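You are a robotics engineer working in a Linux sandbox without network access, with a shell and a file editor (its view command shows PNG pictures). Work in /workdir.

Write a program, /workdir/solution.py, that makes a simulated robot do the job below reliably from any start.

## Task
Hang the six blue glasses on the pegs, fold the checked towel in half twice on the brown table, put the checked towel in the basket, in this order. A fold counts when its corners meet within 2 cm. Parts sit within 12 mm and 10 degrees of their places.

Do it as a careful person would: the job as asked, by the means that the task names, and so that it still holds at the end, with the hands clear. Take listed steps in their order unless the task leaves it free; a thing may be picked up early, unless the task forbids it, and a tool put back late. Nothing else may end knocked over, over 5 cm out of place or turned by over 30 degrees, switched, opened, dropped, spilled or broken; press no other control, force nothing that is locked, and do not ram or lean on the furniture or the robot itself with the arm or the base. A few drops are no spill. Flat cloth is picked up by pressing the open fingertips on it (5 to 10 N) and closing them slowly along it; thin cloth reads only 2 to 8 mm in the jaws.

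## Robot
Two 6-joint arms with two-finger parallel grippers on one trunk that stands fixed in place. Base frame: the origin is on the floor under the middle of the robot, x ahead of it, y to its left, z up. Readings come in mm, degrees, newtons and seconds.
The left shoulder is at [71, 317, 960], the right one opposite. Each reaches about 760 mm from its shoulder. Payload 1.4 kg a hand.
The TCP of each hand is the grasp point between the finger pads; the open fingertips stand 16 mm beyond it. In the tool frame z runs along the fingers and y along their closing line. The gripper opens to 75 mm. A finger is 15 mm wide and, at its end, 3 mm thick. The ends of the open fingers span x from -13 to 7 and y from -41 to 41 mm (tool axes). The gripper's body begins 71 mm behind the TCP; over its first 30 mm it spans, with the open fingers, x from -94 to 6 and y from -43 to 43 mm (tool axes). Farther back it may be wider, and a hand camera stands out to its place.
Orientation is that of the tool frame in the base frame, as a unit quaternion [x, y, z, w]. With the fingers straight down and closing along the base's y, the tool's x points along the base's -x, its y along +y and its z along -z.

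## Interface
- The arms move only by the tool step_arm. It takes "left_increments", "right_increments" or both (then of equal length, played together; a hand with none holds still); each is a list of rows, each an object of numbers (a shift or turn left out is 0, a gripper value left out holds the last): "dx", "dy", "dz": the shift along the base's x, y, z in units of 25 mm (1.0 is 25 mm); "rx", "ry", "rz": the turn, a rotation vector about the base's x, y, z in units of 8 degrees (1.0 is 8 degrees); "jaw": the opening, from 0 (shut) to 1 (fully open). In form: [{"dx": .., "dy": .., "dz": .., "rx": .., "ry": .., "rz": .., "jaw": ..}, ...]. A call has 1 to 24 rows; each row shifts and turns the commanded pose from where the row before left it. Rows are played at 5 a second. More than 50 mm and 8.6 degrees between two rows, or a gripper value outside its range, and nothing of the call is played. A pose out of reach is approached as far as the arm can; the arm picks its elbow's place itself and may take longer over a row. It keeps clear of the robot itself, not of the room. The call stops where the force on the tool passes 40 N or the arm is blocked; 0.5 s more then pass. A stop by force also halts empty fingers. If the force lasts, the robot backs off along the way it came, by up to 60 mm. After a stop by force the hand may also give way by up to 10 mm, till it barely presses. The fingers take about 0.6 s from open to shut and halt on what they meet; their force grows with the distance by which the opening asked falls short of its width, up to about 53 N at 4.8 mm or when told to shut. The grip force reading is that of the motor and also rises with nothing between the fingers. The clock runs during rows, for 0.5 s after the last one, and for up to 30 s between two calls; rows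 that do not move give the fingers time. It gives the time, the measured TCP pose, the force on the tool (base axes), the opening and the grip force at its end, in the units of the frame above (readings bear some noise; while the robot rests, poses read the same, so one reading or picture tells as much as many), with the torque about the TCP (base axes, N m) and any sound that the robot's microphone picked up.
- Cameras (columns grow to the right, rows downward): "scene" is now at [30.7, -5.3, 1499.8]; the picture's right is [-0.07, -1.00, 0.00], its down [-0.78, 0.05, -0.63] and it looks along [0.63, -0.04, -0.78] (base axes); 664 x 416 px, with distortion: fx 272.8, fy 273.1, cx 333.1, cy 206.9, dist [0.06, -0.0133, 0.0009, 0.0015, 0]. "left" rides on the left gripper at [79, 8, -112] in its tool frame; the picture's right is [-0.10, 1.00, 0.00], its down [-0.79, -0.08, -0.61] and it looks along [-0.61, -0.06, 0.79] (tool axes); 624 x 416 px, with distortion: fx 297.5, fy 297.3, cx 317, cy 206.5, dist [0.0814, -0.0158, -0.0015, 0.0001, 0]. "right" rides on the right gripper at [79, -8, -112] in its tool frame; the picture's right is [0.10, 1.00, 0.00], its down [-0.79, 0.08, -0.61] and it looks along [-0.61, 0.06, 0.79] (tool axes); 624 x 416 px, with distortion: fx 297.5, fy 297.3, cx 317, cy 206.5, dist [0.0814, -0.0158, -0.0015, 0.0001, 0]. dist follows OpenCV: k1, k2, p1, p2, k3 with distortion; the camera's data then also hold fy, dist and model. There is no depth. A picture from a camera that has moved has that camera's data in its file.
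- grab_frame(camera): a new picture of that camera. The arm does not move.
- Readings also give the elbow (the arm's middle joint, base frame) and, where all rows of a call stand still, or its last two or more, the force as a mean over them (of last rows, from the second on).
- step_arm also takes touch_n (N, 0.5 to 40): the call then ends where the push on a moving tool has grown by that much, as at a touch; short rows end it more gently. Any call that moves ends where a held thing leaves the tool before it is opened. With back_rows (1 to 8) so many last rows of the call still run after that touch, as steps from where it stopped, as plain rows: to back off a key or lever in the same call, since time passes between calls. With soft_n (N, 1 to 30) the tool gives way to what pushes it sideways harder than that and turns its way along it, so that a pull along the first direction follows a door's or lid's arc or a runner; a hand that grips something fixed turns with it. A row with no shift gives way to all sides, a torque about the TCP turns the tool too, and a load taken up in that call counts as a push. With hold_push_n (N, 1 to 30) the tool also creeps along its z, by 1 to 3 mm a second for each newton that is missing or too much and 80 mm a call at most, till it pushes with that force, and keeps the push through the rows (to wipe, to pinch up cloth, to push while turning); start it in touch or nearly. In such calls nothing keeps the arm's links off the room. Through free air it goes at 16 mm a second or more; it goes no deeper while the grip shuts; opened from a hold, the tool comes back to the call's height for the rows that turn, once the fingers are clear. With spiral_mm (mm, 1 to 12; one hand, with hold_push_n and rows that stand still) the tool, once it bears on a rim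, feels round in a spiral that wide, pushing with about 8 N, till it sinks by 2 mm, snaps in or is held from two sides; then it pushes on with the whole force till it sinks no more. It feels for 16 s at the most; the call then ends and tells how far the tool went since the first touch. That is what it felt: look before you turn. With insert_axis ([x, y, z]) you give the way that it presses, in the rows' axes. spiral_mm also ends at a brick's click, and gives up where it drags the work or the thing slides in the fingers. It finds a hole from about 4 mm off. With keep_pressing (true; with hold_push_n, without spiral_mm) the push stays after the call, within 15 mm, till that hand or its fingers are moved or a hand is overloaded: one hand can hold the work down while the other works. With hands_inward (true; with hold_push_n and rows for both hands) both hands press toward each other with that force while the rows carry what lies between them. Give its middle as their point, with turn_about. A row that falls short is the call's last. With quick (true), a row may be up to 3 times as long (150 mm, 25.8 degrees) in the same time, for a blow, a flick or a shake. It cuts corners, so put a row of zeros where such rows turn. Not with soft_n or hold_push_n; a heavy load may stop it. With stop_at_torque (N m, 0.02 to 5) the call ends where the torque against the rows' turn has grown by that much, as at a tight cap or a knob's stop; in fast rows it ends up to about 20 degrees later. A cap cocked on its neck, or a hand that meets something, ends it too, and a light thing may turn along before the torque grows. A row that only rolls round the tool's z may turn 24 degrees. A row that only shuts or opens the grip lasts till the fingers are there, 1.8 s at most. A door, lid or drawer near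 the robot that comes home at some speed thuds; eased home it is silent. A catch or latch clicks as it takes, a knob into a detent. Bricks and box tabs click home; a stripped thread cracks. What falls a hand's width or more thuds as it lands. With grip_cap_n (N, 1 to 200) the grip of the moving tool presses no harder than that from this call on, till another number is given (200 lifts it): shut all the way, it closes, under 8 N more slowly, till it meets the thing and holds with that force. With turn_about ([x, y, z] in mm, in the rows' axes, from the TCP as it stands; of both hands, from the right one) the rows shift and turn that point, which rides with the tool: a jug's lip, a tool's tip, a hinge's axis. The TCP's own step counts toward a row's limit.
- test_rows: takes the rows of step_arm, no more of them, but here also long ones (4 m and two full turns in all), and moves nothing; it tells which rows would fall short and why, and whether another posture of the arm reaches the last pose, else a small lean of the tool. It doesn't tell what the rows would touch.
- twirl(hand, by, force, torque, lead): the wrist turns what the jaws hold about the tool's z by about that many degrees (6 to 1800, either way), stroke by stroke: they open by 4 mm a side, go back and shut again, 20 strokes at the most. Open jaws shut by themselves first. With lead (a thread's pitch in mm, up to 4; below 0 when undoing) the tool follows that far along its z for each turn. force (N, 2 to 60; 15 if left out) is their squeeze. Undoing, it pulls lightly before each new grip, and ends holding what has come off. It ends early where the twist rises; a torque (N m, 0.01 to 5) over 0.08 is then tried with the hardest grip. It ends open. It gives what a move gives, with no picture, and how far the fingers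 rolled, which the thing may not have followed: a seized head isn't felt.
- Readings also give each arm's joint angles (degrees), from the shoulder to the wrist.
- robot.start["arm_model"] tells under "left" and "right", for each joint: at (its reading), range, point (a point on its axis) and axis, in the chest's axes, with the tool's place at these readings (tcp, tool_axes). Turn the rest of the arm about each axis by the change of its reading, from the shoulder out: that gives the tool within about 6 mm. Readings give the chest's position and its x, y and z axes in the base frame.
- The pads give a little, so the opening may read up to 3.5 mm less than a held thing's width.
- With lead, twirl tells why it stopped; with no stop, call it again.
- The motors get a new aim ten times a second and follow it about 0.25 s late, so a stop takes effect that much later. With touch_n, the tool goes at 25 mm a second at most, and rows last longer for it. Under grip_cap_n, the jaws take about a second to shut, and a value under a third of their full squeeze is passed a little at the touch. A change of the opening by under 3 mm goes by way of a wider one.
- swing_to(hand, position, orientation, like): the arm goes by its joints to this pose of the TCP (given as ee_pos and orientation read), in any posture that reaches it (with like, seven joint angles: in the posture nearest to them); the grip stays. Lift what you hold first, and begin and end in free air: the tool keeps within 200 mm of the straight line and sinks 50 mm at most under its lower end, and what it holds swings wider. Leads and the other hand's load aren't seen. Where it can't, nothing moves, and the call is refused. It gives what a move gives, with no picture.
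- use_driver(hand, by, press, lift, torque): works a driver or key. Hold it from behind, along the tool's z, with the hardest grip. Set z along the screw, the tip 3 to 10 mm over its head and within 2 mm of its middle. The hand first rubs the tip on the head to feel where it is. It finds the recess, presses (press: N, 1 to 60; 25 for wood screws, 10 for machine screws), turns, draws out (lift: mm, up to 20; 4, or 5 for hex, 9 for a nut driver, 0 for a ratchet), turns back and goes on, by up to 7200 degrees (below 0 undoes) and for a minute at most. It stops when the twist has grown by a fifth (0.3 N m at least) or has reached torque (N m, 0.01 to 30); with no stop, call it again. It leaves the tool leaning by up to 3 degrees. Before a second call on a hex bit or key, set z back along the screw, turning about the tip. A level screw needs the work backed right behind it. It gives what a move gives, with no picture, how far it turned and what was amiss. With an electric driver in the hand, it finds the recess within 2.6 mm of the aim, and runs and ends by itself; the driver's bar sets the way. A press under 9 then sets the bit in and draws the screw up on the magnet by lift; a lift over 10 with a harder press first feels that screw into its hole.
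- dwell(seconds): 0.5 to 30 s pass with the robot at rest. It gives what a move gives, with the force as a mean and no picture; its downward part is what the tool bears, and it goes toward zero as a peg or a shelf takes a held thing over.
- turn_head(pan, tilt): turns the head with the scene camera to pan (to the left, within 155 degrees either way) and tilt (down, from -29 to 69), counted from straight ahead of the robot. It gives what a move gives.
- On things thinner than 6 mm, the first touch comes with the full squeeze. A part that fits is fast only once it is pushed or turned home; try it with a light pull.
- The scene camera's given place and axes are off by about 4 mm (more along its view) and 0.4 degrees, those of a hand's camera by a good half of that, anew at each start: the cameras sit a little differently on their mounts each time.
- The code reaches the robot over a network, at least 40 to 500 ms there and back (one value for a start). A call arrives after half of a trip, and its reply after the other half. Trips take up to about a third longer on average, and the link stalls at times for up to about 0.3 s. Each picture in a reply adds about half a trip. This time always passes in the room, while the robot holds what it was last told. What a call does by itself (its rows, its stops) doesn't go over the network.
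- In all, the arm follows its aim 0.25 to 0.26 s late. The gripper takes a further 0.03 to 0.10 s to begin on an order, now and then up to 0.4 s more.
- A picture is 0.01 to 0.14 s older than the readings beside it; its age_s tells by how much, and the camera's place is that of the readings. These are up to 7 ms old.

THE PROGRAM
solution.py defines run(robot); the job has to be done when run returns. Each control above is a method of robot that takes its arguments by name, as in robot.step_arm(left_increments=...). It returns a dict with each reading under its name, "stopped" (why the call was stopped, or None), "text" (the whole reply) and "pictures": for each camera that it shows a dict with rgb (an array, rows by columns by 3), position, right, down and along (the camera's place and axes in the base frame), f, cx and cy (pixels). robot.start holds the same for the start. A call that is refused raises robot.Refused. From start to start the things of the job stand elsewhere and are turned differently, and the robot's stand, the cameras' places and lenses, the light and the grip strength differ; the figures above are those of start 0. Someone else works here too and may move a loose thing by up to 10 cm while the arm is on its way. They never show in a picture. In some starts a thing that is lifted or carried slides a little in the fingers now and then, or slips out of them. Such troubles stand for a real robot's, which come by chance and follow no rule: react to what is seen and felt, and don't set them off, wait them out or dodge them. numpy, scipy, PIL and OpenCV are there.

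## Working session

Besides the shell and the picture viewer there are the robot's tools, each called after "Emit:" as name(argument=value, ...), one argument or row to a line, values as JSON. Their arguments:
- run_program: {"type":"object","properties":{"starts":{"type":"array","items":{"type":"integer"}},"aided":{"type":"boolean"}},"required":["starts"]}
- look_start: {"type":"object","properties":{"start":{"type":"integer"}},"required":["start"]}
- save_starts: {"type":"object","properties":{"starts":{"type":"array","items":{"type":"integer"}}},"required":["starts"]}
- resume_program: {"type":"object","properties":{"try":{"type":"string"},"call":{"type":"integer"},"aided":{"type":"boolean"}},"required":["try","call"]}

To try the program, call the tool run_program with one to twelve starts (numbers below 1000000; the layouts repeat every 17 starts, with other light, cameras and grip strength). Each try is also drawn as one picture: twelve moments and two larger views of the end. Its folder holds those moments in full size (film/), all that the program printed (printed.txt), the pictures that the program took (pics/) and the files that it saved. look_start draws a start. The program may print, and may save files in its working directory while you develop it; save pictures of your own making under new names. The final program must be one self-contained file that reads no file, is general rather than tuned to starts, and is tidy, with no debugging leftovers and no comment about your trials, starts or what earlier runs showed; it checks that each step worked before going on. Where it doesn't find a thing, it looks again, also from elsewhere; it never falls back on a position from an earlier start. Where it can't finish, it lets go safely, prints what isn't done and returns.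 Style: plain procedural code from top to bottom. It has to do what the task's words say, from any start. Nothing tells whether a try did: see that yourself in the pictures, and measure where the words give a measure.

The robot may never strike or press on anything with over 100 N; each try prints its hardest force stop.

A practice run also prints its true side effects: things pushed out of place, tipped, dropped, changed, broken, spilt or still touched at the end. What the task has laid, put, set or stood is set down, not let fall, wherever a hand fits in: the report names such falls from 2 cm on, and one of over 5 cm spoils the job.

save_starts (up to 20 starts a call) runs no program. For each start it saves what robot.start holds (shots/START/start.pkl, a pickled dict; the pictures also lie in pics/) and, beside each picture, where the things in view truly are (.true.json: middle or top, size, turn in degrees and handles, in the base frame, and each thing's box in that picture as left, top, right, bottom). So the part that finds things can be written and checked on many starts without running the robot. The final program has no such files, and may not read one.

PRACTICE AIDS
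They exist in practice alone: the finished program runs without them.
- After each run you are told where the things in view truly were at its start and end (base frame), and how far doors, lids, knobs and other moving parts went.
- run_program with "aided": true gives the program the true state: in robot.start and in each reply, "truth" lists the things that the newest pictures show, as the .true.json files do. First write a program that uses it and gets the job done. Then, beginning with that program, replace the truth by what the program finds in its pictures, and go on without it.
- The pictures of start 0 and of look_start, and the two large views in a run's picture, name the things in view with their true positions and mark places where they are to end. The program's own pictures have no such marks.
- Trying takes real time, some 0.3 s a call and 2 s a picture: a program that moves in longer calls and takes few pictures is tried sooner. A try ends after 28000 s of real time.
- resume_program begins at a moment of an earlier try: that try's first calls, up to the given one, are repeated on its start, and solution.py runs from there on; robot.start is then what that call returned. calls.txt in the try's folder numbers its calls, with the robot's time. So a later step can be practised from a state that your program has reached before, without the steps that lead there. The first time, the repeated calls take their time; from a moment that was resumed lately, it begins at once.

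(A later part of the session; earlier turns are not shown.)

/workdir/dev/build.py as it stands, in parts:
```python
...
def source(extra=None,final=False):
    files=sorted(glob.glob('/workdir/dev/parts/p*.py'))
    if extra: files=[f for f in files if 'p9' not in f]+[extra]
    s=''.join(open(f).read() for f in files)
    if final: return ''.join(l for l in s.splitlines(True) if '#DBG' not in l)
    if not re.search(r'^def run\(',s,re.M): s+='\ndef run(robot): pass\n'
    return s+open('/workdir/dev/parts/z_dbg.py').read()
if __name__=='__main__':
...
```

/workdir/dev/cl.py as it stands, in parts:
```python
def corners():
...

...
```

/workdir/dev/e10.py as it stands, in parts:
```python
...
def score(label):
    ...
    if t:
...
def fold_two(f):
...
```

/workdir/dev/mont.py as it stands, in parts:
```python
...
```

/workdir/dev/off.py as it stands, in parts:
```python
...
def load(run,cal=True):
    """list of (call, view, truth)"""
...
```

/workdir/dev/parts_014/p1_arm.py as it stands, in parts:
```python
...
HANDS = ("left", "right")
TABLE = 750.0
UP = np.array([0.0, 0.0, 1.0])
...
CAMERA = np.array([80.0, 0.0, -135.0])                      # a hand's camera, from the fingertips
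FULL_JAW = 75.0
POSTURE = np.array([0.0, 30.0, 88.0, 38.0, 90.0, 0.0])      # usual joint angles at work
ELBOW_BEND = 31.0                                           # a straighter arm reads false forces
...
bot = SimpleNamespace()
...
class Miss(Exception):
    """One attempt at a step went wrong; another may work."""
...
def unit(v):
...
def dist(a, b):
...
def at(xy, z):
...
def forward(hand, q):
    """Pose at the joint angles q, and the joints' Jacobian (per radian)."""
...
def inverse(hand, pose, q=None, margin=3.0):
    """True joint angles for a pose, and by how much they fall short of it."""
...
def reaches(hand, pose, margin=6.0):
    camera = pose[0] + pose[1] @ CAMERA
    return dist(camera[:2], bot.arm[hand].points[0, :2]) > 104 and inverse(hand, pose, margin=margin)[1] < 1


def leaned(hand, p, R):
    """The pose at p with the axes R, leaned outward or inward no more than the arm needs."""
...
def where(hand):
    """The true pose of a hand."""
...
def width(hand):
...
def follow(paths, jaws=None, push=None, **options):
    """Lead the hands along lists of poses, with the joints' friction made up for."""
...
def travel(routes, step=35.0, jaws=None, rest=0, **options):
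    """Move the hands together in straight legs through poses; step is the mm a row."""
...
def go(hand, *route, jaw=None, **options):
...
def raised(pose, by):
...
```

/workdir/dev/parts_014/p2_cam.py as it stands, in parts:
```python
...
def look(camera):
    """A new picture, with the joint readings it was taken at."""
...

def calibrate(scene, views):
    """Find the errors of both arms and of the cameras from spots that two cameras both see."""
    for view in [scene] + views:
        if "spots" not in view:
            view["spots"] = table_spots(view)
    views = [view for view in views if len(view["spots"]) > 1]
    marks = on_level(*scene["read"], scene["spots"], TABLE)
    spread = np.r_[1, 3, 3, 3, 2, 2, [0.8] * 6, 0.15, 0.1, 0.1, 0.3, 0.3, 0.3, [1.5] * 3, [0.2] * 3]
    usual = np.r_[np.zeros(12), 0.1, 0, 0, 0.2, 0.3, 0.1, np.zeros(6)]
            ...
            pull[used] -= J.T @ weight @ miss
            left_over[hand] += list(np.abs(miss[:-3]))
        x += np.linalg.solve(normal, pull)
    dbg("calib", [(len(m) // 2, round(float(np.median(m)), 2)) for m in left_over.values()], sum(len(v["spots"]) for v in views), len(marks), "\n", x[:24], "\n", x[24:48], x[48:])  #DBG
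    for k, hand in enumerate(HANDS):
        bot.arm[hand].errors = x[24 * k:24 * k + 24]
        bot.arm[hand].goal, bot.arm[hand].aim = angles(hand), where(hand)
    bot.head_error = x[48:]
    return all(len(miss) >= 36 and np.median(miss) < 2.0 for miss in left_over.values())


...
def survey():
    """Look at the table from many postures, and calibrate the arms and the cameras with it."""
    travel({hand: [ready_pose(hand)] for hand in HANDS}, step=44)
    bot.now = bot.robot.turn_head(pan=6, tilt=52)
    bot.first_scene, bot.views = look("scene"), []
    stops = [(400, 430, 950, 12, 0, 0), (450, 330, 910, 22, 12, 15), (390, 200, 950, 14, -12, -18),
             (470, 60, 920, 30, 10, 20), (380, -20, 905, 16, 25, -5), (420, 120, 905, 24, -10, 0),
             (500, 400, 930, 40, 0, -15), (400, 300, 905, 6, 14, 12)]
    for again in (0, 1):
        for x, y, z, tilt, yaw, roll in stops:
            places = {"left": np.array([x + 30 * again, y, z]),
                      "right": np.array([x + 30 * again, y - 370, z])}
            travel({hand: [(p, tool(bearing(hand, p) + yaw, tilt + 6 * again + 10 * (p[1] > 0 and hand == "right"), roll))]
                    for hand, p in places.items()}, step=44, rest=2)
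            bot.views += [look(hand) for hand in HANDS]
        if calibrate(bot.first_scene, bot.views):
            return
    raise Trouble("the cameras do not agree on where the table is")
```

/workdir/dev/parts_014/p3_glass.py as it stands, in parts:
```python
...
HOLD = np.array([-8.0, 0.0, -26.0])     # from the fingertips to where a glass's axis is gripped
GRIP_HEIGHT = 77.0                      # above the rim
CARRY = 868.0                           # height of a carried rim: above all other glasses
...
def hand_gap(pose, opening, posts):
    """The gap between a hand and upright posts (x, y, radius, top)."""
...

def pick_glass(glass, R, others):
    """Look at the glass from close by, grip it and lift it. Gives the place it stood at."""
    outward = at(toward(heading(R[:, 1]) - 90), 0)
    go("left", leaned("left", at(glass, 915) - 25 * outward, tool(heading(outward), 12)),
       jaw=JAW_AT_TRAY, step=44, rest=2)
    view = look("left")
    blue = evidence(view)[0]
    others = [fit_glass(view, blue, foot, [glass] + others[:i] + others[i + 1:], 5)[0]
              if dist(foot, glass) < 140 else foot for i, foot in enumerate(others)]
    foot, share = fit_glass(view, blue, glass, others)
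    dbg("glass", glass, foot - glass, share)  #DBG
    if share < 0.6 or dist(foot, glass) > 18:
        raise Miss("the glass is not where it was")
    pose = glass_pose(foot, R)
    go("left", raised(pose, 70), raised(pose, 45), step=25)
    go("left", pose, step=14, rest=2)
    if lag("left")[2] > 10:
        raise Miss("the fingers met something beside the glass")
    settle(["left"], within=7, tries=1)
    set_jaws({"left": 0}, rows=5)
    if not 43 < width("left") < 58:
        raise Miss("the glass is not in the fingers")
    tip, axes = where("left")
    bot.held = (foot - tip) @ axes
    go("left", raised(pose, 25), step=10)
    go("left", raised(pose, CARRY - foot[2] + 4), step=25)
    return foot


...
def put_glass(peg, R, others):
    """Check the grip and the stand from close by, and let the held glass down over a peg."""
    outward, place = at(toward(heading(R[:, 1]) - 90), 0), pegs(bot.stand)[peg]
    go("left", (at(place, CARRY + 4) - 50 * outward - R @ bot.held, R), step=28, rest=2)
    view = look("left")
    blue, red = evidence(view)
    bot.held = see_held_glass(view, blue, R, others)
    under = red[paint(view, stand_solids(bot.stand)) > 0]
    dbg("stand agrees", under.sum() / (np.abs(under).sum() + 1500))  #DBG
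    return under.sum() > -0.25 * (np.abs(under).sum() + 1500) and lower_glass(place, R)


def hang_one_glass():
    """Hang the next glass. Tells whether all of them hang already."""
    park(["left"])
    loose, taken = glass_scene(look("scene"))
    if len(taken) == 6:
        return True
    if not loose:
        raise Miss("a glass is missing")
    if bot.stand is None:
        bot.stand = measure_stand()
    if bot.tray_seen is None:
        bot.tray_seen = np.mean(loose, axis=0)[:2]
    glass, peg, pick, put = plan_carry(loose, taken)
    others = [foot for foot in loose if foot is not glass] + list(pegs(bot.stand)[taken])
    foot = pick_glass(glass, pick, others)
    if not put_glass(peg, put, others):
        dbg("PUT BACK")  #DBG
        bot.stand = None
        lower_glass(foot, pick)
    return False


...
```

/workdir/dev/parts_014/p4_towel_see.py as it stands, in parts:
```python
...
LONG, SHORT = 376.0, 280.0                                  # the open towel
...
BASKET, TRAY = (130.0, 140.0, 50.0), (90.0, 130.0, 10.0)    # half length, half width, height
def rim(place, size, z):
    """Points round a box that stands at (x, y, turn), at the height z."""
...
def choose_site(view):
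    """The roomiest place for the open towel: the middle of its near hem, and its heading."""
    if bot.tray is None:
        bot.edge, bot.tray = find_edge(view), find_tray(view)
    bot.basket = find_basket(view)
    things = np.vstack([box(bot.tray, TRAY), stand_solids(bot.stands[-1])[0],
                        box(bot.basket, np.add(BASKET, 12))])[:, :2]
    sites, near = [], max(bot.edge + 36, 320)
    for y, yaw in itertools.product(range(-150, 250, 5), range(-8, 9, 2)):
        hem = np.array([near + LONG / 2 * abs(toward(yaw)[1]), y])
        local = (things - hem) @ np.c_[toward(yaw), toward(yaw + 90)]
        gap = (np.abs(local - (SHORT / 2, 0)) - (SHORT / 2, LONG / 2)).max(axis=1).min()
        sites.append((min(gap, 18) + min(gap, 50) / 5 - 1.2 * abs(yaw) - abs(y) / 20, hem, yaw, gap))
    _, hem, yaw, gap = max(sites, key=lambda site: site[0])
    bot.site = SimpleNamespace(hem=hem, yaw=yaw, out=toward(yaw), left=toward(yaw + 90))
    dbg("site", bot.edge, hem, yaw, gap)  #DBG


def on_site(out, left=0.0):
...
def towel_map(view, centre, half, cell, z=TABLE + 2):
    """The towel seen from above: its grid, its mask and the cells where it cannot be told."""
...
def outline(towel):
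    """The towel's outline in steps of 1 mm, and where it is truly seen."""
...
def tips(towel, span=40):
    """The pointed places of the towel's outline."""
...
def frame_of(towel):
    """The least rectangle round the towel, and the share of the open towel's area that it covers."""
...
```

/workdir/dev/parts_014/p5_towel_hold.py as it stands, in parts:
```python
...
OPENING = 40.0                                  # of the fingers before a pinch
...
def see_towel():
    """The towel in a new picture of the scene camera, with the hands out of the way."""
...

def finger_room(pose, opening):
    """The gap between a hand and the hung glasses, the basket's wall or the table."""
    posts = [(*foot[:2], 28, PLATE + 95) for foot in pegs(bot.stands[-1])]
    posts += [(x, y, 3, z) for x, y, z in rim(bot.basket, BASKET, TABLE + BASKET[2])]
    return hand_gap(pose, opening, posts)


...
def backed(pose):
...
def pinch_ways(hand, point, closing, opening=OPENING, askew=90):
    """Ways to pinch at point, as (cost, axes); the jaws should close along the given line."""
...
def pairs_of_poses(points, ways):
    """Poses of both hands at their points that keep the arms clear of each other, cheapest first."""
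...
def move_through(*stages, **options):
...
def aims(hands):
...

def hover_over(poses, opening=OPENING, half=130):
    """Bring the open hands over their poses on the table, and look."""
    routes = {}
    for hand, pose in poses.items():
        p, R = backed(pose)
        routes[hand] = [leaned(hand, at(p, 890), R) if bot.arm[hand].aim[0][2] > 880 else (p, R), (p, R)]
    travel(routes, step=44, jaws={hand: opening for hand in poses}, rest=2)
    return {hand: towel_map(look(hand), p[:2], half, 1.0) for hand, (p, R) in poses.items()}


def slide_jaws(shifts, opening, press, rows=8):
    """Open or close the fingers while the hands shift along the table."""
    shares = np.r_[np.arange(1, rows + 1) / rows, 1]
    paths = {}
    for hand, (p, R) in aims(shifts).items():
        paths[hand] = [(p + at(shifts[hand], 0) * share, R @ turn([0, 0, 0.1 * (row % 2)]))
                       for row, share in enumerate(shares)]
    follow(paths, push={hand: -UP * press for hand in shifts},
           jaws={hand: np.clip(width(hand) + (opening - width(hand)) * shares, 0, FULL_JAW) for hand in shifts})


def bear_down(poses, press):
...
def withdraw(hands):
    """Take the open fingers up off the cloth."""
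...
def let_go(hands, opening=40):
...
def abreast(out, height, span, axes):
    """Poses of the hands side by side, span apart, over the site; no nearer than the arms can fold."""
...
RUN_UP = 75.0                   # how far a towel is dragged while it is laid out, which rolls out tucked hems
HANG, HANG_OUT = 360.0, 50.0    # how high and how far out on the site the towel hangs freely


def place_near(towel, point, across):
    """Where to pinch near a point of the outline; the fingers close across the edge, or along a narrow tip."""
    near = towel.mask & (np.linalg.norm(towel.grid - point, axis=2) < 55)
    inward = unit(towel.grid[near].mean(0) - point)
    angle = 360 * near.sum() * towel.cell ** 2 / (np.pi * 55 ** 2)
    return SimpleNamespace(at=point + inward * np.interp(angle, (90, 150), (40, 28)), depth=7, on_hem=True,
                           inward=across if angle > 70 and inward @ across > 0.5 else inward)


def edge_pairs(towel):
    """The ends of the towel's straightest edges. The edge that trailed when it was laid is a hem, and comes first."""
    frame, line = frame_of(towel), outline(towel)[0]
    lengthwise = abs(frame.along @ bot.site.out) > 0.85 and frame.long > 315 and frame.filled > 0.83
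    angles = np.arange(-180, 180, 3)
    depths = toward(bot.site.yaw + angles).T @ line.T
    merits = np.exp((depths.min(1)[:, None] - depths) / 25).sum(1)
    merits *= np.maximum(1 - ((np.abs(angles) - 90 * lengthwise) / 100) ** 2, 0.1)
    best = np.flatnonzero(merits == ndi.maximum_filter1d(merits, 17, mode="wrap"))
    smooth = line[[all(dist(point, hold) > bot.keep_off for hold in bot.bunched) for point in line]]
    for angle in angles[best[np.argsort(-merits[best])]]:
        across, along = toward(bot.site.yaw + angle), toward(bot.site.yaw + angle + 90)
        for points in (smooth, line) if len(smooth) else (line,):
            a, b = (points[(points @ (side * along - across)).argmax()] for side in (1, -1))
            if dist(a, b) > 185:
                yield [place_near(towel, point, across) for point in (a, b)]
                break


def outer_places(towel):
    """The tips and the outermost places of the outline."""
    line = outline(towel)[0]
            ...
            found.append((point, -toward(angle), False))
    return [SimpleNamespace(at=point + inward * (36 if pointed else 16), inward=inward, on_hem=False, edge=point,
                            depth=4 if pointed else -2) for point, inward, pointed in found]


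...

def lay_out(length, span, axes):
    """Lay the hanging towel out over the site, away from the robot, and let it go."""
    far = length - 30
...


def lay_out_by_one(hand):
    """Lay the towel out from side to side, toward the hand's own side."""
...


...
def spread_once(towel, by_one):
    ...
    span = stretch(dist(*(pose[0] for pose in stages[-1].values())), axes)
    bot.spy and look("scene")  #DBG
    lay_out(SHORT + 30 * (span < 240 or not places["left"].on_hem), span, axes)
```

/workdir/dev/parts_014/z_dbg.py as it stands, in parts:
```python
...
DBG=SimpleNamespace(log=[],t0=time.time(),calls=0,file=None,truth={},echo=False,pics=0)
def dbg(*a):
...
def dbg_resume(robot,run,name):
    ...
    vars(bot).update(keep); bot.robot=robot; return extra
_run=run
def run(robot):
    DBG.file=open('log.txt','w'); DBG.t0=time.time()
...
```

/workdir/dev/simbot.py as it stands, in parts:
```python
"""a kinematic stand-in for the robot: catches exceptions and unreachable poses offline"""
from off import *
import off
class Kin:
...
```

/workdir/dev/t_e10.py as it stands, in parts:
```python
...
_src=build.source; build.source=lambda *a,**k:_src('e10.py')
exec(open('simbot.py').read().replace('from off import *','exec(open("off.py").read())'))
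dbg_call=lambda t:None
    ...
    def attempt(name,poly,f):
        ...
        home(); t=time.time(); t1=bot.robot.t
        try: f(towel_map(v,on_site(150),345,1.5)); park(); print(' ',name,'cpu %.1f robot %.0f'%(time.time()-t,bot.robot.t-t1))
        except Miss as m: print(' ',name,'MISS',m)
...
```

```bash
cd /workdir/dev; python3 - <<'E'
import re
def sub(f,a,b):
    s=open(f).read(); assert a in s,(f,a); open(f,'w').write(s.replace(a,b,1))
sub('parts/p1_arm.py','''    camera = pose[0] + pose[1] @ CAMERA
    return dist(camera[:2], bot.arm[hand].points[0, :2]) > 104 and inverse(hand, pose, margin=margin)[1] < 1''',
'''    camera = pose[0] + pose[1] @ CAMERA
    if dist(camera[:2], bot.arm[hand].points[0, :2]) < 104 or (camera[0] < TRUNK[0] and camera[2] < TRUNK[1]):
        return False
    return inverse(hand, pose, margin=margin)[1] < 1''')
sub('parts/p1_arm.py','''FULL_JAW = 75.0
''','''TRUNK = (192.0, 892.0)                                      # x and z within which a camera meets the trunk
FULL_JAW = 75.0
''')
sub('parts/p2_cam.py','def calibrate(scene, views):','def calibrate(scene, views, tolerance):')
sub('parts/p2_cam.py','np.median(miss) < 2.0 for','np.median(miss) < tolerance for')
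sub('parts/p2_cam.py','calibrate(bot.first_scene, bot.views):','calibrate(bot.first_scene, bot.views, 2.2 + again):')
sub('parts/p3_glass.py','''def pick_glass(glass, R, others):
    """Look at the glass from close by, grip it and lift it. Gives the place it stood at."""''',
'''def glass_slide():
    """How far the held glass has slid down; the fingers close along its taper as it does."""
    if width("left") < 40:
        raise Miss("the glass slipped out of the fingers")
    slid = max(bot.grip - width("left"), 0) / TAPER
    bot.held, bot.grip = bot.held - UP @ where("left")[1] * slid, width("left")
    return slid


def pick_glass(glass, R, others):
    """Look at the glass from close by, grip it and lift it. Gives the place it stood at."""''')
sub('parts/p3_glass.py','''    bot.held = (foot - tip) @ axes
''','''    bot.held, bot.grip = (foot - tip) @ axes, width("left")
''')
sub('parts/p3_glass.py','''    go("left", (at(place, CARRY + 4) - 50 * outward - R @ bot.held, R), step=28, rest=2)
''','''    ahead = at(place, CARRY + 4) - 50 * outward - R @ bot.held, R
    go("left", *[leaned("left", *raised(pose, 24)) for pose in (bot.arm["left"].aim, ahead)], ahead, step=28, rest=2)
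    glass_slide()
''')
sub('parts/p3_glass.py','''    if not put_glass(peg, put, others):''','''    if glass_slide() > 14 or not put_glass(peg, put, others):''')
sub('parts/p3_glass.py','''GRIP_HEIGHT = 77.0 ''','''TAPER = 0.124                           # of a glass's width, for each mm of its height
GRIP_HEIGHT = 77.0 ''')
sub('parts/p4_towel_see.py','max(bot.edge + 36, 320)','max(bot.edge + 36, 308)')
f='parts/p5_towel_hold.py'
sub(f,'HANG, HANG_OUT = 360.0, 50.0 ','HANG, HANG_OUT = 385.0, 50.0 ')
s=open(f).read()
a=s.index('def place_near'); b=s.index('def edge_pairs')
s=s[:a]+'''def place_near(towel, point, across, aside):
    """Where to pinch near a point of the outline; the fingers close across the edge, or along a narrow tip."""
    place = SimpleNamespace(depth=7, on_hem=True, edge=point, inward=across, square=False)
    for tip in tips(towel):
        if dist(tip.at, point) < 14 and abs(tip.angle - 90) < 20 and tip.blunt < 10:
            place.inward, hem = sorted(tip.edges, key=lambda edge: -edge @ across)
            if place.inward @ across > 0.8 and hem @ aside < 0:
                place.at, place.square = tip.at + 30 * place.inward + 17 * hem, tip.blunt < 6 and tip.stray < 1.2
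                return place
    near = towel.mask & (np.linalg.norm(towel.grid - point, axis=2) < 55)
    inward = unit(towel.grid[near].mean(0) - point)
    angle = 360 * near.sum() * towel.cell ** 2 / (np.pi * 55 ** 2)
    place.at = point + inward * np.interp(angle, (90, 150), (34, 26))
    place.inward = across if angle > 70 and inward @ across > 0.5 else inward
    return place


'''+s[b:]
s=s.replace('yield [place_near(towel, point, across) for point in (a, b)]','yield [place_near(towel, a, across, along), place_near(towel, b, across, -along)]')
s=s.replace('dist(point, hold) > bot.keep_off','dist(point, hold) > 85')
a=s.index('def lay_out(length'); b=s.index('def lay_out_by_one')
s=s[:a]+'''def hanging_length(span, axes):
    """Let the end of the hanging towel down on the table, and see how much of it comes to lie there."""
    out, height = HANG_OUT + 175, 210
    move_through(abreast(out, height, span, axes), step=30, rest=2)
    line = outline(towel_map(look("scene"), on_site(150), 300, 2.0))[0]
    if not len(line):
        raise Miss("the towel is not to be seen")
    length = np.clip(height + out - ((line - bot.site.hem) @ bot.site.out).min(), 150, 400)
    dbg("LENGTH", length)  #DBG
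    move_through(abreast(HANG_OUT, length + 40, span, axes), step=36)
    return length


def lay_out(length, span, axes):
    """Lay the hanging towel out away from the robot and let it go. What finds no room piles up at the far end."""
    far = min(length - 5, min(bot.edge + 410, 660) - bot.site.hem[0])
    move_through(abreast(-RUN_UP, length + 25, span, axes), step=30, rest=2)
    move_through(abreast(0.3 * length + 45, 0.7 * length, span, axes),
                 abreast(far - 25, max(60, 1.05 * length + 80 - 1.15 * far), span, axes),
                 abreast(far, 22, span, axes), step=22, rest=1)
    bot.bunched = [p[:2] for p, _ in aims(axes).values()]
    let_go(axes)


'''+s[b:]
a=s.index('    bot.spy and look("scene")  #DBG')
s=s[:a]+'''    by_corners = all(place.square for place in places.values()) and span > LONG - 60
    lay_out(SHORT - 22 if by_corners else hanging_length(span, axes), span, axes)


def stroke(hand, ends, across):
    """Hold the towel down with one hand, and stroke the pleats out along its hem with the other."""
    other = HANDS[hand == "left"]
    outward, opening = unit(ends[hand] - ends[other]), bot.stroke_opening
    start = ends[hand] - outward * min(115, dist(*ends.values()) - 190) + across * (26 + opening / 3)
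    spots = {hand: start, other: start - outward * 165}
    ways = {hand: pinch_ways(hand, start, across if opening else outward, opening, 15),
            other: pinch_ways(other, spots[other], outward, 0)}
    poses = next(pairs_of_poses(spots, {side: ways[side] for side in HANDS}), None)
    if not poses:
        return
    p, R = poses[hand]
    path = [(p + at(outward, 0) * step, R) for step in np.arange(0, dist(start, ends[hand]) + 75, 12)]
    path = list(itertools.takewhile(
        lambda pose: reaches(hand, pose) and finger_room(pose, opening, tray=True) > 0, path))
    dbg("STROKE", hand, opening, start, "length", 12 * len(path), "to go", dist(start, ends[hand]))  #DBG
    if len(path) > 4:
        come_over(poses, {hand: opening, other: 0})
        bear_down(poses, 4.0)
        follow({hand: path, other: [poses[other]] * len(path)}, push={hand: -UP * 4.0, other: -UP * 11.0})
        withdraw(HANDS)


def smooth_hem(towel):
    """Stroke out the ends of the near hem that are not clean corners. Tells whether any was."""
    pair = next(edge_pairs(towel), None)
    if not pair or frame_of(towel).area < 0.5:
        return False
    ends = {hand: place.edge for hand, place in zip(HANDS, pair)}
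    along, length = unit(ends["left"] - ends["right"]), dist(*ends.values())
    hands = [hand for hand, place in zip(HANDS, pair) if not place.square]
    if not hands and min(abs(length - LONG), abs(length - SHORT)) > 12:
        hands = HANDS
    if along @ bot.site.left < 0.8 or length < 250:
        return False
    for hand in hands:
        stroke(hand, ends, np.array([along[1], -along[0]]))
    return bool(hands)
'''
s=s.replace('''def finger_room(pose, opening):
    """The gap between a hand and the hung glasses, the basket's wall or the table."""''','''def finger_room(pose, opening, tray=False):
    """The gap between a hand and the hung glasses, the basket's wall, the table and, if asked, the tray."""''')
s=s.replace('''    return hand_gap(pose, opening, posts)''','''    posts += [(x, y, 4, z) for x, y, z in rim(bot.tray, TRAY, TABLE + TRAY[2]) if tray]
    return hand_gap(pose, opening, posts)''')
a=s.index('def hover_over'); b=s.index('def slide_jaws')
s=s[:a]+'''def come_over(poses, jaws, rest=0):
    routes = {}
    for hand, pose in poses.items():
        p, R = backed(pose)
        routes[hand] = [leaned(hand, at(p, 890), R) if bot.arm[hand].aim[0][2] > 880 else (p, R), (p, R)]
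    travel(routes, step=44, jaws=jaws, rest=rest)


def hover_over(poses, opening=OPENING, half=130):
    """Bring the open hands over their poses on the table, and look."""
    come_over(poses, {hand: opening for hand in poses}, rest=2)
    return {hand: towel_map(look(hand), p[:2], half, 1.0) for hand, (p, R) in poses.items()}


'''+s[b:]
s=s.replace("on_hem=False, edge=point,\n","on_hem=False, edge=point,\n                            square=False,")
s=s.replace("square=False,                            depth","square=False, depth")
open(f,'w').write(s)
sub('parts/z_dbg.py','_run=run\n','''def dbg_restore(robot,run,call):
    dbg_resume(robot,run,'glasses'); DBG.calls=call
    e=[e for e in pickle.load(open(f'/workdir/runs/{run}/log.pkl','rb')) if e['call']<=call]
    bot.now=[x['r'] for x in e if 'clock' in x['r']][-1]
    for h,a in bot.arm.items():
        a.errors,a.side,a.sent,a.goal=e[-1]['cal'][h]; a.aim=forward(h,a.goal)[:2]; a.push=np.zeros(3)
_run=run
''')
E
sed -e '/^def run(robot)/,$d' e10.py > e_lib.py
cat > e12.py <<'E'
def run(robot):
    t=robot.start['clock']; bot.spy=True
    if t>340:
        dbg_resume(robot,'014_start123','folded'); bot.spy=True
        f=frame_of(see_towel()); fold_two(f); towel=see_towel(); score('fold2')
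    else:
        dbg_restore(robot,'014_start135',120); bot.bunched=[]; bot.stroke_opening=0; bot.spy=False
        smooth_hem(see_towel()); look('right'); see_towel()
E
cat build.py; grep -n "\[120\]\|\[119\]" ../runs/014_start135/log.txt | cut -c1-100; sed -n '118,123p' ../runs/014_start135/calls.txt | cut -c1-100;  sed -n '159,163p' ../runs/014_start123/calls.txt | cut -c1-100
```

```text
import sys,glob,re
def source(extra=None,final=False):
    files=sorted(glob.glob('/workdir/dev/parts/p*.py'))
    if extra: files=[f for f in files if 'p9' not in f]+[extra]
    s=''.join(open(f).read() for f in files)
    if final: return ''.join(l for l in s.splitlines(True) if '#DBG' not in l)
    if not re.search(r'^def run\(',s,re.M): s+='\ndef run(robot): pass\n'
    return s+open('/workdir/dev/parts/z_dbg.py').read()
if __name__=='__main__':
    a=sys.argv[1:] 
    s=source(final=True) if a==['final'] else source(a[0] if a else None)
    compile(s,'solution.py','exec'); open('/workdir/solution.py','w').write(s)
194:   [119] t=226.4 real=851   l:[251.3 428.2 999.6] off[ 1.3 -1.8 -0.4] rot[ 0.2 -0.2 -0.2] held[-
195:   [120] look scene
118 221.8 s step_arm
119 226.4 s step_arm
120 226.5 s grab_frame
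121 232.2 s step_arm
122 232.3 s grab_frame
123 232.5 s grab_frame
159 351.8 s grab_frame
160 355.9 s step_arm
161 356.4 s grab_frame
162 361.3 s step_arm
163 361.8 s grab_frame
```

```bash
cd /workdir/dev; cat e_lib.py e12.py > e12full.py; python3 build.py e12full.py; cat > t_dry.py <<'E'
import build,sys
_src=build.source; build.source=lambda *a,**k:_src(sys.argv[1])
exec(open('simbot.py').read().replace('from off import *','exec(open("off.py").read())'))
dbg_call=lambda t:None
def dry(run,call,f):
    global look
    V=[v for v in load(run) if v['call']>=call]; sc=[v for v in V if v['name']=='scene'][0]
    dbg_restore(Kin({}),run,call); bot.spy=False; bot.bunched=[]
    _l=look; look=lambda c:sc; t=time.time()
    try: f()
    except Miss as m: print('MISS',m)
    look=_l; print('cpu %.1f robot %.0f'%(time.time()-t,bot.robot.t))
exec(sys.argv[2])
E
python3 t_dry.py e12full.py "
for o in (0,56):
  for r,c in (('014_start135',120),('014_start135',87),('014_start132',112),('014_start125',131)):
    def f(): bot.stroke_opening=o; smooth_hem(see_towel())
    dry(r,c,f)
dry('014_start135',53,lambda:spread_once(see_towel(),False))
dry('014_start123',161,lambda:fold_two(frame_of(see_towel())))
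" 2>&1 | grep -v "^basket\|^site"
```

```text
STROKE right 0 [442.6 -46.5] length 168 to go 117.9
cpu 0.5 robot 13
STROKE right 0 [407.3 -65.6] length 132 to go 117.9
cpu 0.5 robot 12
STROKE right 0 [474.7 -85.5] length 168 to go 92.5
cpu 0.6 robot 13
STROKE right 0 [474.2 -69.3] length 156 to go 116.56
cpu 0.5 robot 13
STROKE right 56 [460.6 -41.5] length 156 to go 123.37
cpu 0.6 robot 14
STROKE right 56 [425.9 -64.6] length 120 to go 123.37
cpu 0.6 robot 13
STROKE right 56 [492.7 -80.6] length 156 to go 99.38
cpu 0.6 robot 14
STROKE right 56 [492.7 -67.3] length 144 to go 122.08
cpu 0.6 robot 14
lift: span 282.2 swing -14.52 twists [-90.  54.] kept 1 lean 0
chosen 0
middle [487.8 131.2] [0. 0.] cost 0.0
TRY left askew 0.0 tilt 0.0
middle [ 585.7 -139.4] [0. 0.] cost 0.0
TRY right askew -30.0 tilt 22.0
PINCH {'left': 3.0, 'right': 3.0}
stretch 282.2 -0.0
stretch 310.2 0.06
stretch 338.2 0.06
stretch 366.2 0.06
stretch 394.2 0.06
stretch 422.2 0.05
LENGTH 297.64
cpu 1.6 robot 41
VARIANT fold2 two
tilts [38, 38] [-92, 58]
PINCH {'left': 3.0, 'right': 3.0}
cpu 1.1 robot 28
```

Emit:
resume_program(
  try="014_start123",
  call=161,
  aided=true,
)

```text
start 123: the program ran to its end; ended at 405 s after 24 calls; force stops 0; side effects: none; picture: runs/016_start123/film.png
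truly, at the start (base frame, mm): blue glass middle [458.0, 374.0, 801.0], turned -97.0 degrees; blue glass middle [447.0, 286.0, 801.0], turned -97.0 degrees; blue glass middle [437.0, 199.0, 801.0], turned -97.0 degrees; blue glass middle [368.0, 384.0, 801.0], turned -97.0 degrees; blue glass middle [358.0, 297.0, 801.0], turned -97.0 degrees; blue glass middle [347.0, 210.0, 801.0], turned -97.0 degrees; checked towel middle [471.0, -32.0, 774.0], its own corners [[460.0, -11.0, 751.0], [474.0, -127.0, 763.0], [480.0, -36.0, 813.0], [459.0, 106.0, 751.0]], 21% lying open; towel basket top [440.0, -409.0, 754.0], turned -89.0 degrees; draining tray middle [403.0, 292.0, 755.0], turned -97.0 degrees
truly, at the end (base frame, mm): blue glass middle [458.0, 374.0, 801.0], turned -97.0 degrees; blue glass middle [447.0, 286.0, 801.0], turned -97.0 degrees; blue glass middle [437.0, 199.0, 801.0], turned -97.0 degrees; blue glass middle [368.0, 384.0, 801.0], turned -97.0 degrees; blue glass middle [358.0, 297.0, 801.0], turned -97.0 degrees; blue glass middle [347.0, 210.0, 801.0], turned -97.0 degrees; checked towel middle [460.0, -74.0, 761.0], its own corners [[474.0, 35.0, 751.0], [517.0, -15.0, 751.0], [366.0, -43.0, 751.0], [368.0, -1.0, 755.0]], 32% lying open; brown table top [646.0, -293.0, 750.0], turned -90.0 degrees; towel basket top [441.0, -409.0, 754.0], turned -89.0 degrees; basket middle [441.0, -409.0, 775.0], turned -89.0 degrees; draining tray middle [403.0, 292.0, 755.0], turned -97.0 degrees; glass stand middle [600.0, 310.0, 787.0], turned -90.0 degrees
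```

Emit:
resume_program(
  try="014_start135",
  call=120,
  aided=true,
)

```text
start 135: the program ran to its end; ended at 244 s after 10 calls; force stops 0; side effects: none; picture: runs/017_start135/film.png
truly, at the start (base frame, mm): 
truly, at the end (base frame, mm):
```

```bash
ls -lt --time-style=full-iso /workdir/runs | head -4
```

```text
total 408
drwxr-xr-x 4 agent agent 4096 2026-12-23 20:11:53.033869707 +0000 017_start135
drwxr-xr-x 4 agent agent 4096 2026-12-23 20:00:12.429840157 +0000 016_start123
drwxr-xr-x 4 agent agent 4096 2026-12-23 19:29:15.205761822 +0000 015_start136
```

```bash
cd /workdir; ls runs | tail -30; cat runs/016_start123/log.txt | tail -60; echo ------; cat runs/017_start135/log.txt | tail -30
```

```text
012_start96
012_start98
012_start99
013_start102
013_start103
013_start104
013_start106
013_start108
013_start109
013_start110
013_start111
013_start113
013_start115
013_start116
013_start118
014_start119
014_start120
014_start121
014_start123
014_start125
014_start126
014_start127
014_start130
014_start131
014_start132
014_start133
014_start135
015_start136
016_start123
017_start135
   [162] look scene [[399, 140, 751], [399, -235, 757], [387, -239, 763], [400, 135, 758]] 0.5 765.0
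basket [ 426.4 -402.2   -2.2] 0.72
site 257.0 [314.6 -45. ] -2 12.59
VARIANT fold2 two
tilts [38, 38] [-92, 58]
   [163] t=363.7 real=7   l:[500.4   8.3 817.9] off[-2.7  2.6 -3. ] rot[ 0.1 -0.3 -0.6] held[ 0.3  1.7 -1.   0.1 -0.8 -0. ] F[-0.3, -0.2, 1.9] w35.9/0.1 r:[ 346.5 -102.9  816.7] off[-3.2 -1.1 -4.3] rot[-0.3  0.3  0.5] held[ 0.1  0.7  0.4 -0.5 -0.6 -0.4] F[1.0, 0.0, 2.3] w35.9/0.0
   [164] look left [[399, 140, 751], [399, -235, 757], [387, -239, 763], [400, 135, 758]] 0.5 765.0
   [165] look right [[399, 140, 751], [399, -235, 757], [387, -239, 763], [400, 135, 758]] 0.5 765.0
   [166] t=367.7 real=13   l:[492.7 -50.8 766.7] off[-0.  -1.5  0.7] rot[-0.1 -0.4  0.1] held[ 0.1  1.3  0.5 -0.3  0.6  0.6] F[-0.7, 0.7, 1.6] w35.9/0.0 r:[380.5 -54.9 764.7] off[-1.2 -0.2 -1.3] rot[-0.2 -0.  -0.3] held[-0.   0.9  0.7 -0.6  0.3  0.5] F[0.8, 0.6, 1.9] w35.9/0.0
   [167] t=369.3 real=16   l:[491.4 -50.1 753.6] off[-1.3 -0.7  3.6] rot[-0.1 -0.3  0.1] held[ 0.1  2.  -0.2 -0.3  0.6  0.5] F[0.5, 0.1, 3.5] w35.9/0.2 r:[380.  -54.3 753. ] off[-1.6  0.5  3. ] rot[ 0.  -0.2 -0.3] held[-0.1  1.8  0.5 -0.9  0.3  0.4] F[-0.2, -0.6, 3.4] w35.9/0.1
   [168] t=370.8 real=23   l:[491.2 -48.9 751.4] off[-1.5  0.4  1.4] rot[ 0.2 -0.2  0.4] held[0.1 4.4 1.3 2.3 2.7 0.3] F[-1.6, 1.5, 8.9] w35.9/0.0 r:[378.3 -54.4 750.3] off[-3.3  0.4  0.3] rot[-0.   0.  -0.4] held[-0.2  3.3  1.5  3.8  1.3  0.2] F[-1.0, -1.0, 10.6] w35.9/0.1
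   [169] look left [[399, 140, 751], [399, -234, 757], [387, -238, 763], [400, 135, 758]] 0.5 765.0
   [170] look right [[399, 140, 751], [399, -234, 757], [387, -238, 763], [400, 135, 758]] 0.5 766.0
   [171] t=375.1 real=40   l:[480.3 -49.5 752.1] off[ 5.6 -0.6  2.1] rot[-0.8 -0.8  0.9] held[0.5 2.  1.8 3.5 3.  0.1] F[4.5, -0.7, 7.2] w1.2/49.7 r:[393.5 -59.6 750.8] off[-6.1 -4.2  0.8] rot[-1.   0.7  0.5] held[-0.3  3.9 -0.2  3.6  0.3 -0.2] F[-4.7, -4.1, 14.4] w2.3/49.2
   [172] t=377.4 real=47   l:[476.4 -46.1 767.3] off[ 1.6  2.7 -6.7] rot[0.2 0.4 1.4] held[ 0.5 -1.6 -1.5  2.2  0.4 -0.4] F[1.3, 0.2, -2.1] w1.2/49.7 r:[394.2 -57.7 768.3] off[-5.4 -2.4 -5.7] rot[-0.8  0.4  1.2] held[-0.4 -1.4 -1.6  0.8 -0.5  0.4] F[-2.7, -1.3, -2.4] w2.3/50.1
   [173] look left [[386, 124, 751], [396, -227, 759], [383, -228, 761], [388, 121, 758]] 0.46 784.0
   [174] look right [[386, 124, 751], [396, -227, 759], [383, -228, 761], [388, 121, 758]] 0.46 784.0
PINCH {'left': 1.2, 'right': 2.3}
   [175] t=383.6 real=74   l:[479.6  91.2 942. ] off[ 0.7  3.3 -6.5] rot[0.4 0.3 0.5] held[ 0.1 -1.1 -0.2  1.9 -1.1 -1. ] F[5.4, -2.4, 0.7] w1.2/50.4 r:[397.1  81.5 946.3] off[-6.8  0.1 -2.2] rot[-0.1  0.5  0.8] held[-0.2  1.6 -2.3  1.2  1.2  1. ] F[-4.6, -2.4, -2.4] w2.3/50.8
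   [176] look scene [[463, 46, 751], [490, 19, 753], [355, 63, 797], [360, 128, 806]] 0.16 962.0
   [177] t=390.1 real=105   l:[ 469.8 -160.4  773. ] off[-1.4  0.1  9. ] rot[-0.7  0.3  0.5] held[ 0.3  2.8 -2.9 -0.1  1.1  0. ] F[-3.7, 4.9, 1.5] w1.2/50.1 r:[ 388.3 -168.5  759.3] off[-7.9 -1.4 -4.7] rot[-0.9  1.1  0. ] held[-0.6  0.9  0.2 -1.4 -1.4 -0.9] F[0.0, 1.0, 0.3] w2.3/49.7
   [178] t=391.5 real=111   l:[ 470.8 -160.9  774.1] off[-0.5 -0.4 10.1] rot[-0.8  0.1  0.5] held[ 0.3  2.8 -2.7 -0.1  1.   0. ] F[-4.2, 5.3, 2.0] w1.2/50.1 r:[ 390.  -168.7  759.1] off[-6.2 -1.7 -4.9] rot[-0.8  0.5  0. ] held[-0.5  0.8  0.  -0.6 -1.4 -0.8] F[0.3, -0.4, 0.6] w2.3/50.2
   [179] look left [[474, 35, 751], [517, -15, 751], [366, -42, 751], [368, -1, 756]] 0.32 795.0
   [180] look right [[474, 35, 751], [517, -15, 751], [366, -42, 751], [368, -1, 756]] 0.32 795.0
   [181] t=395.7 real=132   l:[ 488.  -163.   768.1] off[-1.3 -1.9  4.1] rot[-0.4 -1.  -0.6] held[-0.5  2.5 -3.4  2.5 -0.9 -0. ] F[-6.0, 4.2, 0.5] w36.3/0.2 r:[ 376.5 -164.4  763.7] off[-1.7  2.  -0.3] rot[ 0.4  0.2 -0.1] held[-0.  -1.   0.7 -0.5  0.6  0.1] F[2.4, -0.3, -0.4] w36.3/0.1
   [182] t=398.1 real=137   l:[ 488.7 -160.7  843.6] off[ -0.5   0.4 -10.4] rot[ 0.7  0.1 -0.2] held[-0.3 -1.9  0.8 -0.6 -1.   0.2] F[2.7, -2.2, -1.3] w36.3/0.1 r:[ 378.8 -164.5  852.7] off[ 0.6  1.9 -1.3] rot[ 0.4 -0.3 -0.1] held[ 0.1 -1.1 -1.6  2.2  0.6  0.2] F[-0.3, -0.7, -1.9] w36.3/0.1
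   [183] look left [[474, 35, 751], [517, -15, 751], [366, -43, 751], [368, -1, 755]] 0.32 791.0
   [184] t=404.2 real=144   l:[247.6 431.6 997.7] off[-2.4  1.6 -2.3] rot[-0.6  0.4 -0.6] held[ 0.9  0.6 -1.1  0.7  1.   0.6] F[-1.2, -1.5, -1.9] w36.3/0.0 r:[ 248.9 -429.1  999.8] off[-1.1  0.9 -0.2] rot[0.4 0.5 0. ] held[-0.2  0.7 -0.7  0.4  0.8  0.9] F[-1.1, 1.9, -2.9] w36.3/0.0
   [185] look scene [[474, 35, 751], [517, -15, 751], [366, -43, 751], [368, -1, 755]] 0.32 791.0
basket [ 427.3 -401.7   -2.5] 0.73
site 257.0 [314.6 -45. ] -2 11.45
SCORE fold2 t 404.2 03 112 12 154 01 66 32 42 02 133 13 150 open 0.32 top 791.0
END real 145.85
------
   [121] look scene
basket [ 506.4 -384.9   64.4] 0.81
site 275.0 [317.6   0. ] 2 5.36
STROKE right 0 [442.9 -46.7] length 168 to go 117.9
   [122] t=231.0 real=6   l:[387.3 111.3 841.2] off[-6.   0.4  1.2] rot[0.2 1.  0.3] held[ 0.1  1.3  0.6 -1.9 -0.5  0.4] F[0.2, 0.8, 0.6] w0.0/41.4 r:[439.3 -45.1 844.3] off[2.2 3.1 4.3] rot[ 1.1 -1.1  0.3] held[ 0.1  2.3 -2.3  2.4 -0.  -0.5] F[0.6, -0.1, 0.1] w0.0/41.8
   [123] t=233.0 real=8   l:[393.5 108.4 764.3] off[ 0.2 -2.4 -1.7] rot[-0.4 -0.3  0.3] held[ 0.1  1.   0.6 -0.2 -0.5  0.4] F[0.6, -0.4, 1.0] w0.0/41.3 r:[435.4 -46.8 766.3] off[-1.7  1.4  0.3] rot[ 0.3 -0.1  0.2] held[ 0.   1.5  0.1 -0.4 -0.1 -0.7] F[-1.0, 0.3, 2.0] w0.0/41.4
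   [124] t=234.2 real=10   l:[393.8 108.2 750.5] off[ 0.5 -2.6  0.5] rot[-0.4 -0.4  0.3] held[ 0.1  1.3  0.7 -0.4 -0.5  0.4] F[0.5, -0.1, 0.9] w0.0/41.5 r:[436.5 -45.2 751.8] off[-0.6  3.1  1.8] rot[ 0.4 -0.2  0.3] held[-0.1  1.3  0.8 -0.8 -0.1 -0.7] F[0.0, 0.0, 0.7] w0.0/41.4
   [125] t=235.4 real=13   l:[394.7 108.6 748.2] off[ 1.4 -2.2 -1.8] rot[-0.5 -0.6  0.4] held[ 0.2  2.1  1.  -0.7  0.2  0.4] F[-0.1, 0.6, 5.5] w0.0/41.0 r:[437.4 -45.6 750.4] off[0.3 2.7 0.4] rot[ 0.5 -0.4  0.2] held[ 0.   2.6  1.1 -1.3  0.2 -0.7] F[0.0, -0.2, 7.2] w0.0/42.4
   [126] t=238.8 real=27   r:[ 478.2 -174.6  749.4] off[-0.3 24.  -0.6] rot[ 4.5 -0.  -0.1] held[-1.3  0.2  1.4 -0.8  3.9 -2.2] F[2.1, 1.5, 1.4] w0.0/41.3 l:[394.7 108.9 747.1] off[ 1.4 -1.9 -2.9] rot[-0.4 -0.6  0.4] held[ 0.2  3.8  1.8 -2.   1.3  0.4] F[1.0, 1.4, 15.1] w0.0/41.9
   [127] t=240.8 real=32   l:[394.1 107.8 837.4] off[ 0.8 -3.1 -2.6] rot[-0.3  0.1  0.3] held[ 0.1 -1.6 -0.7  1.3 -0.4  0.4] F[-1.4, 1.0, -0.9] w0.0/41.3 r:[ 480.1 -195.5  836.2] off[ 1.5  3.2 -3.8] rot[0.7 0.1 0.6] held[-0.3 -1.7 -0.5  1.3  0.4 -0.4] F[-1.3, 0.3, -1.5] w0.0/42.0
   [128] look right
   [129] t=244.2 real=36   l:[ 248.4  428.  1000.7] off[-1.6 -2.   0.7] rot[ 0.4 -0.3  0.2] held[-0.6 -0.1 -1.5  1.  -1.1 -1.3] F[0.0, -1.2, -1.5] w0.0/41.4 r:[ 250.2 -430.6 1000.4] off[ 0.2 -0.6  0.4] rot[-0.3 -0.1 -0.1] held[-0.3 -0.9  0.8  1.1 -1.  -0.9] F[0.4, 0.5, 0.0] w0.0/41.9
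   [130] look scene
basket [ 505.6 -384.5   64.3] 0.81
site 275.0 [317.6   0. ] 2 5.36
END real 37.57
```

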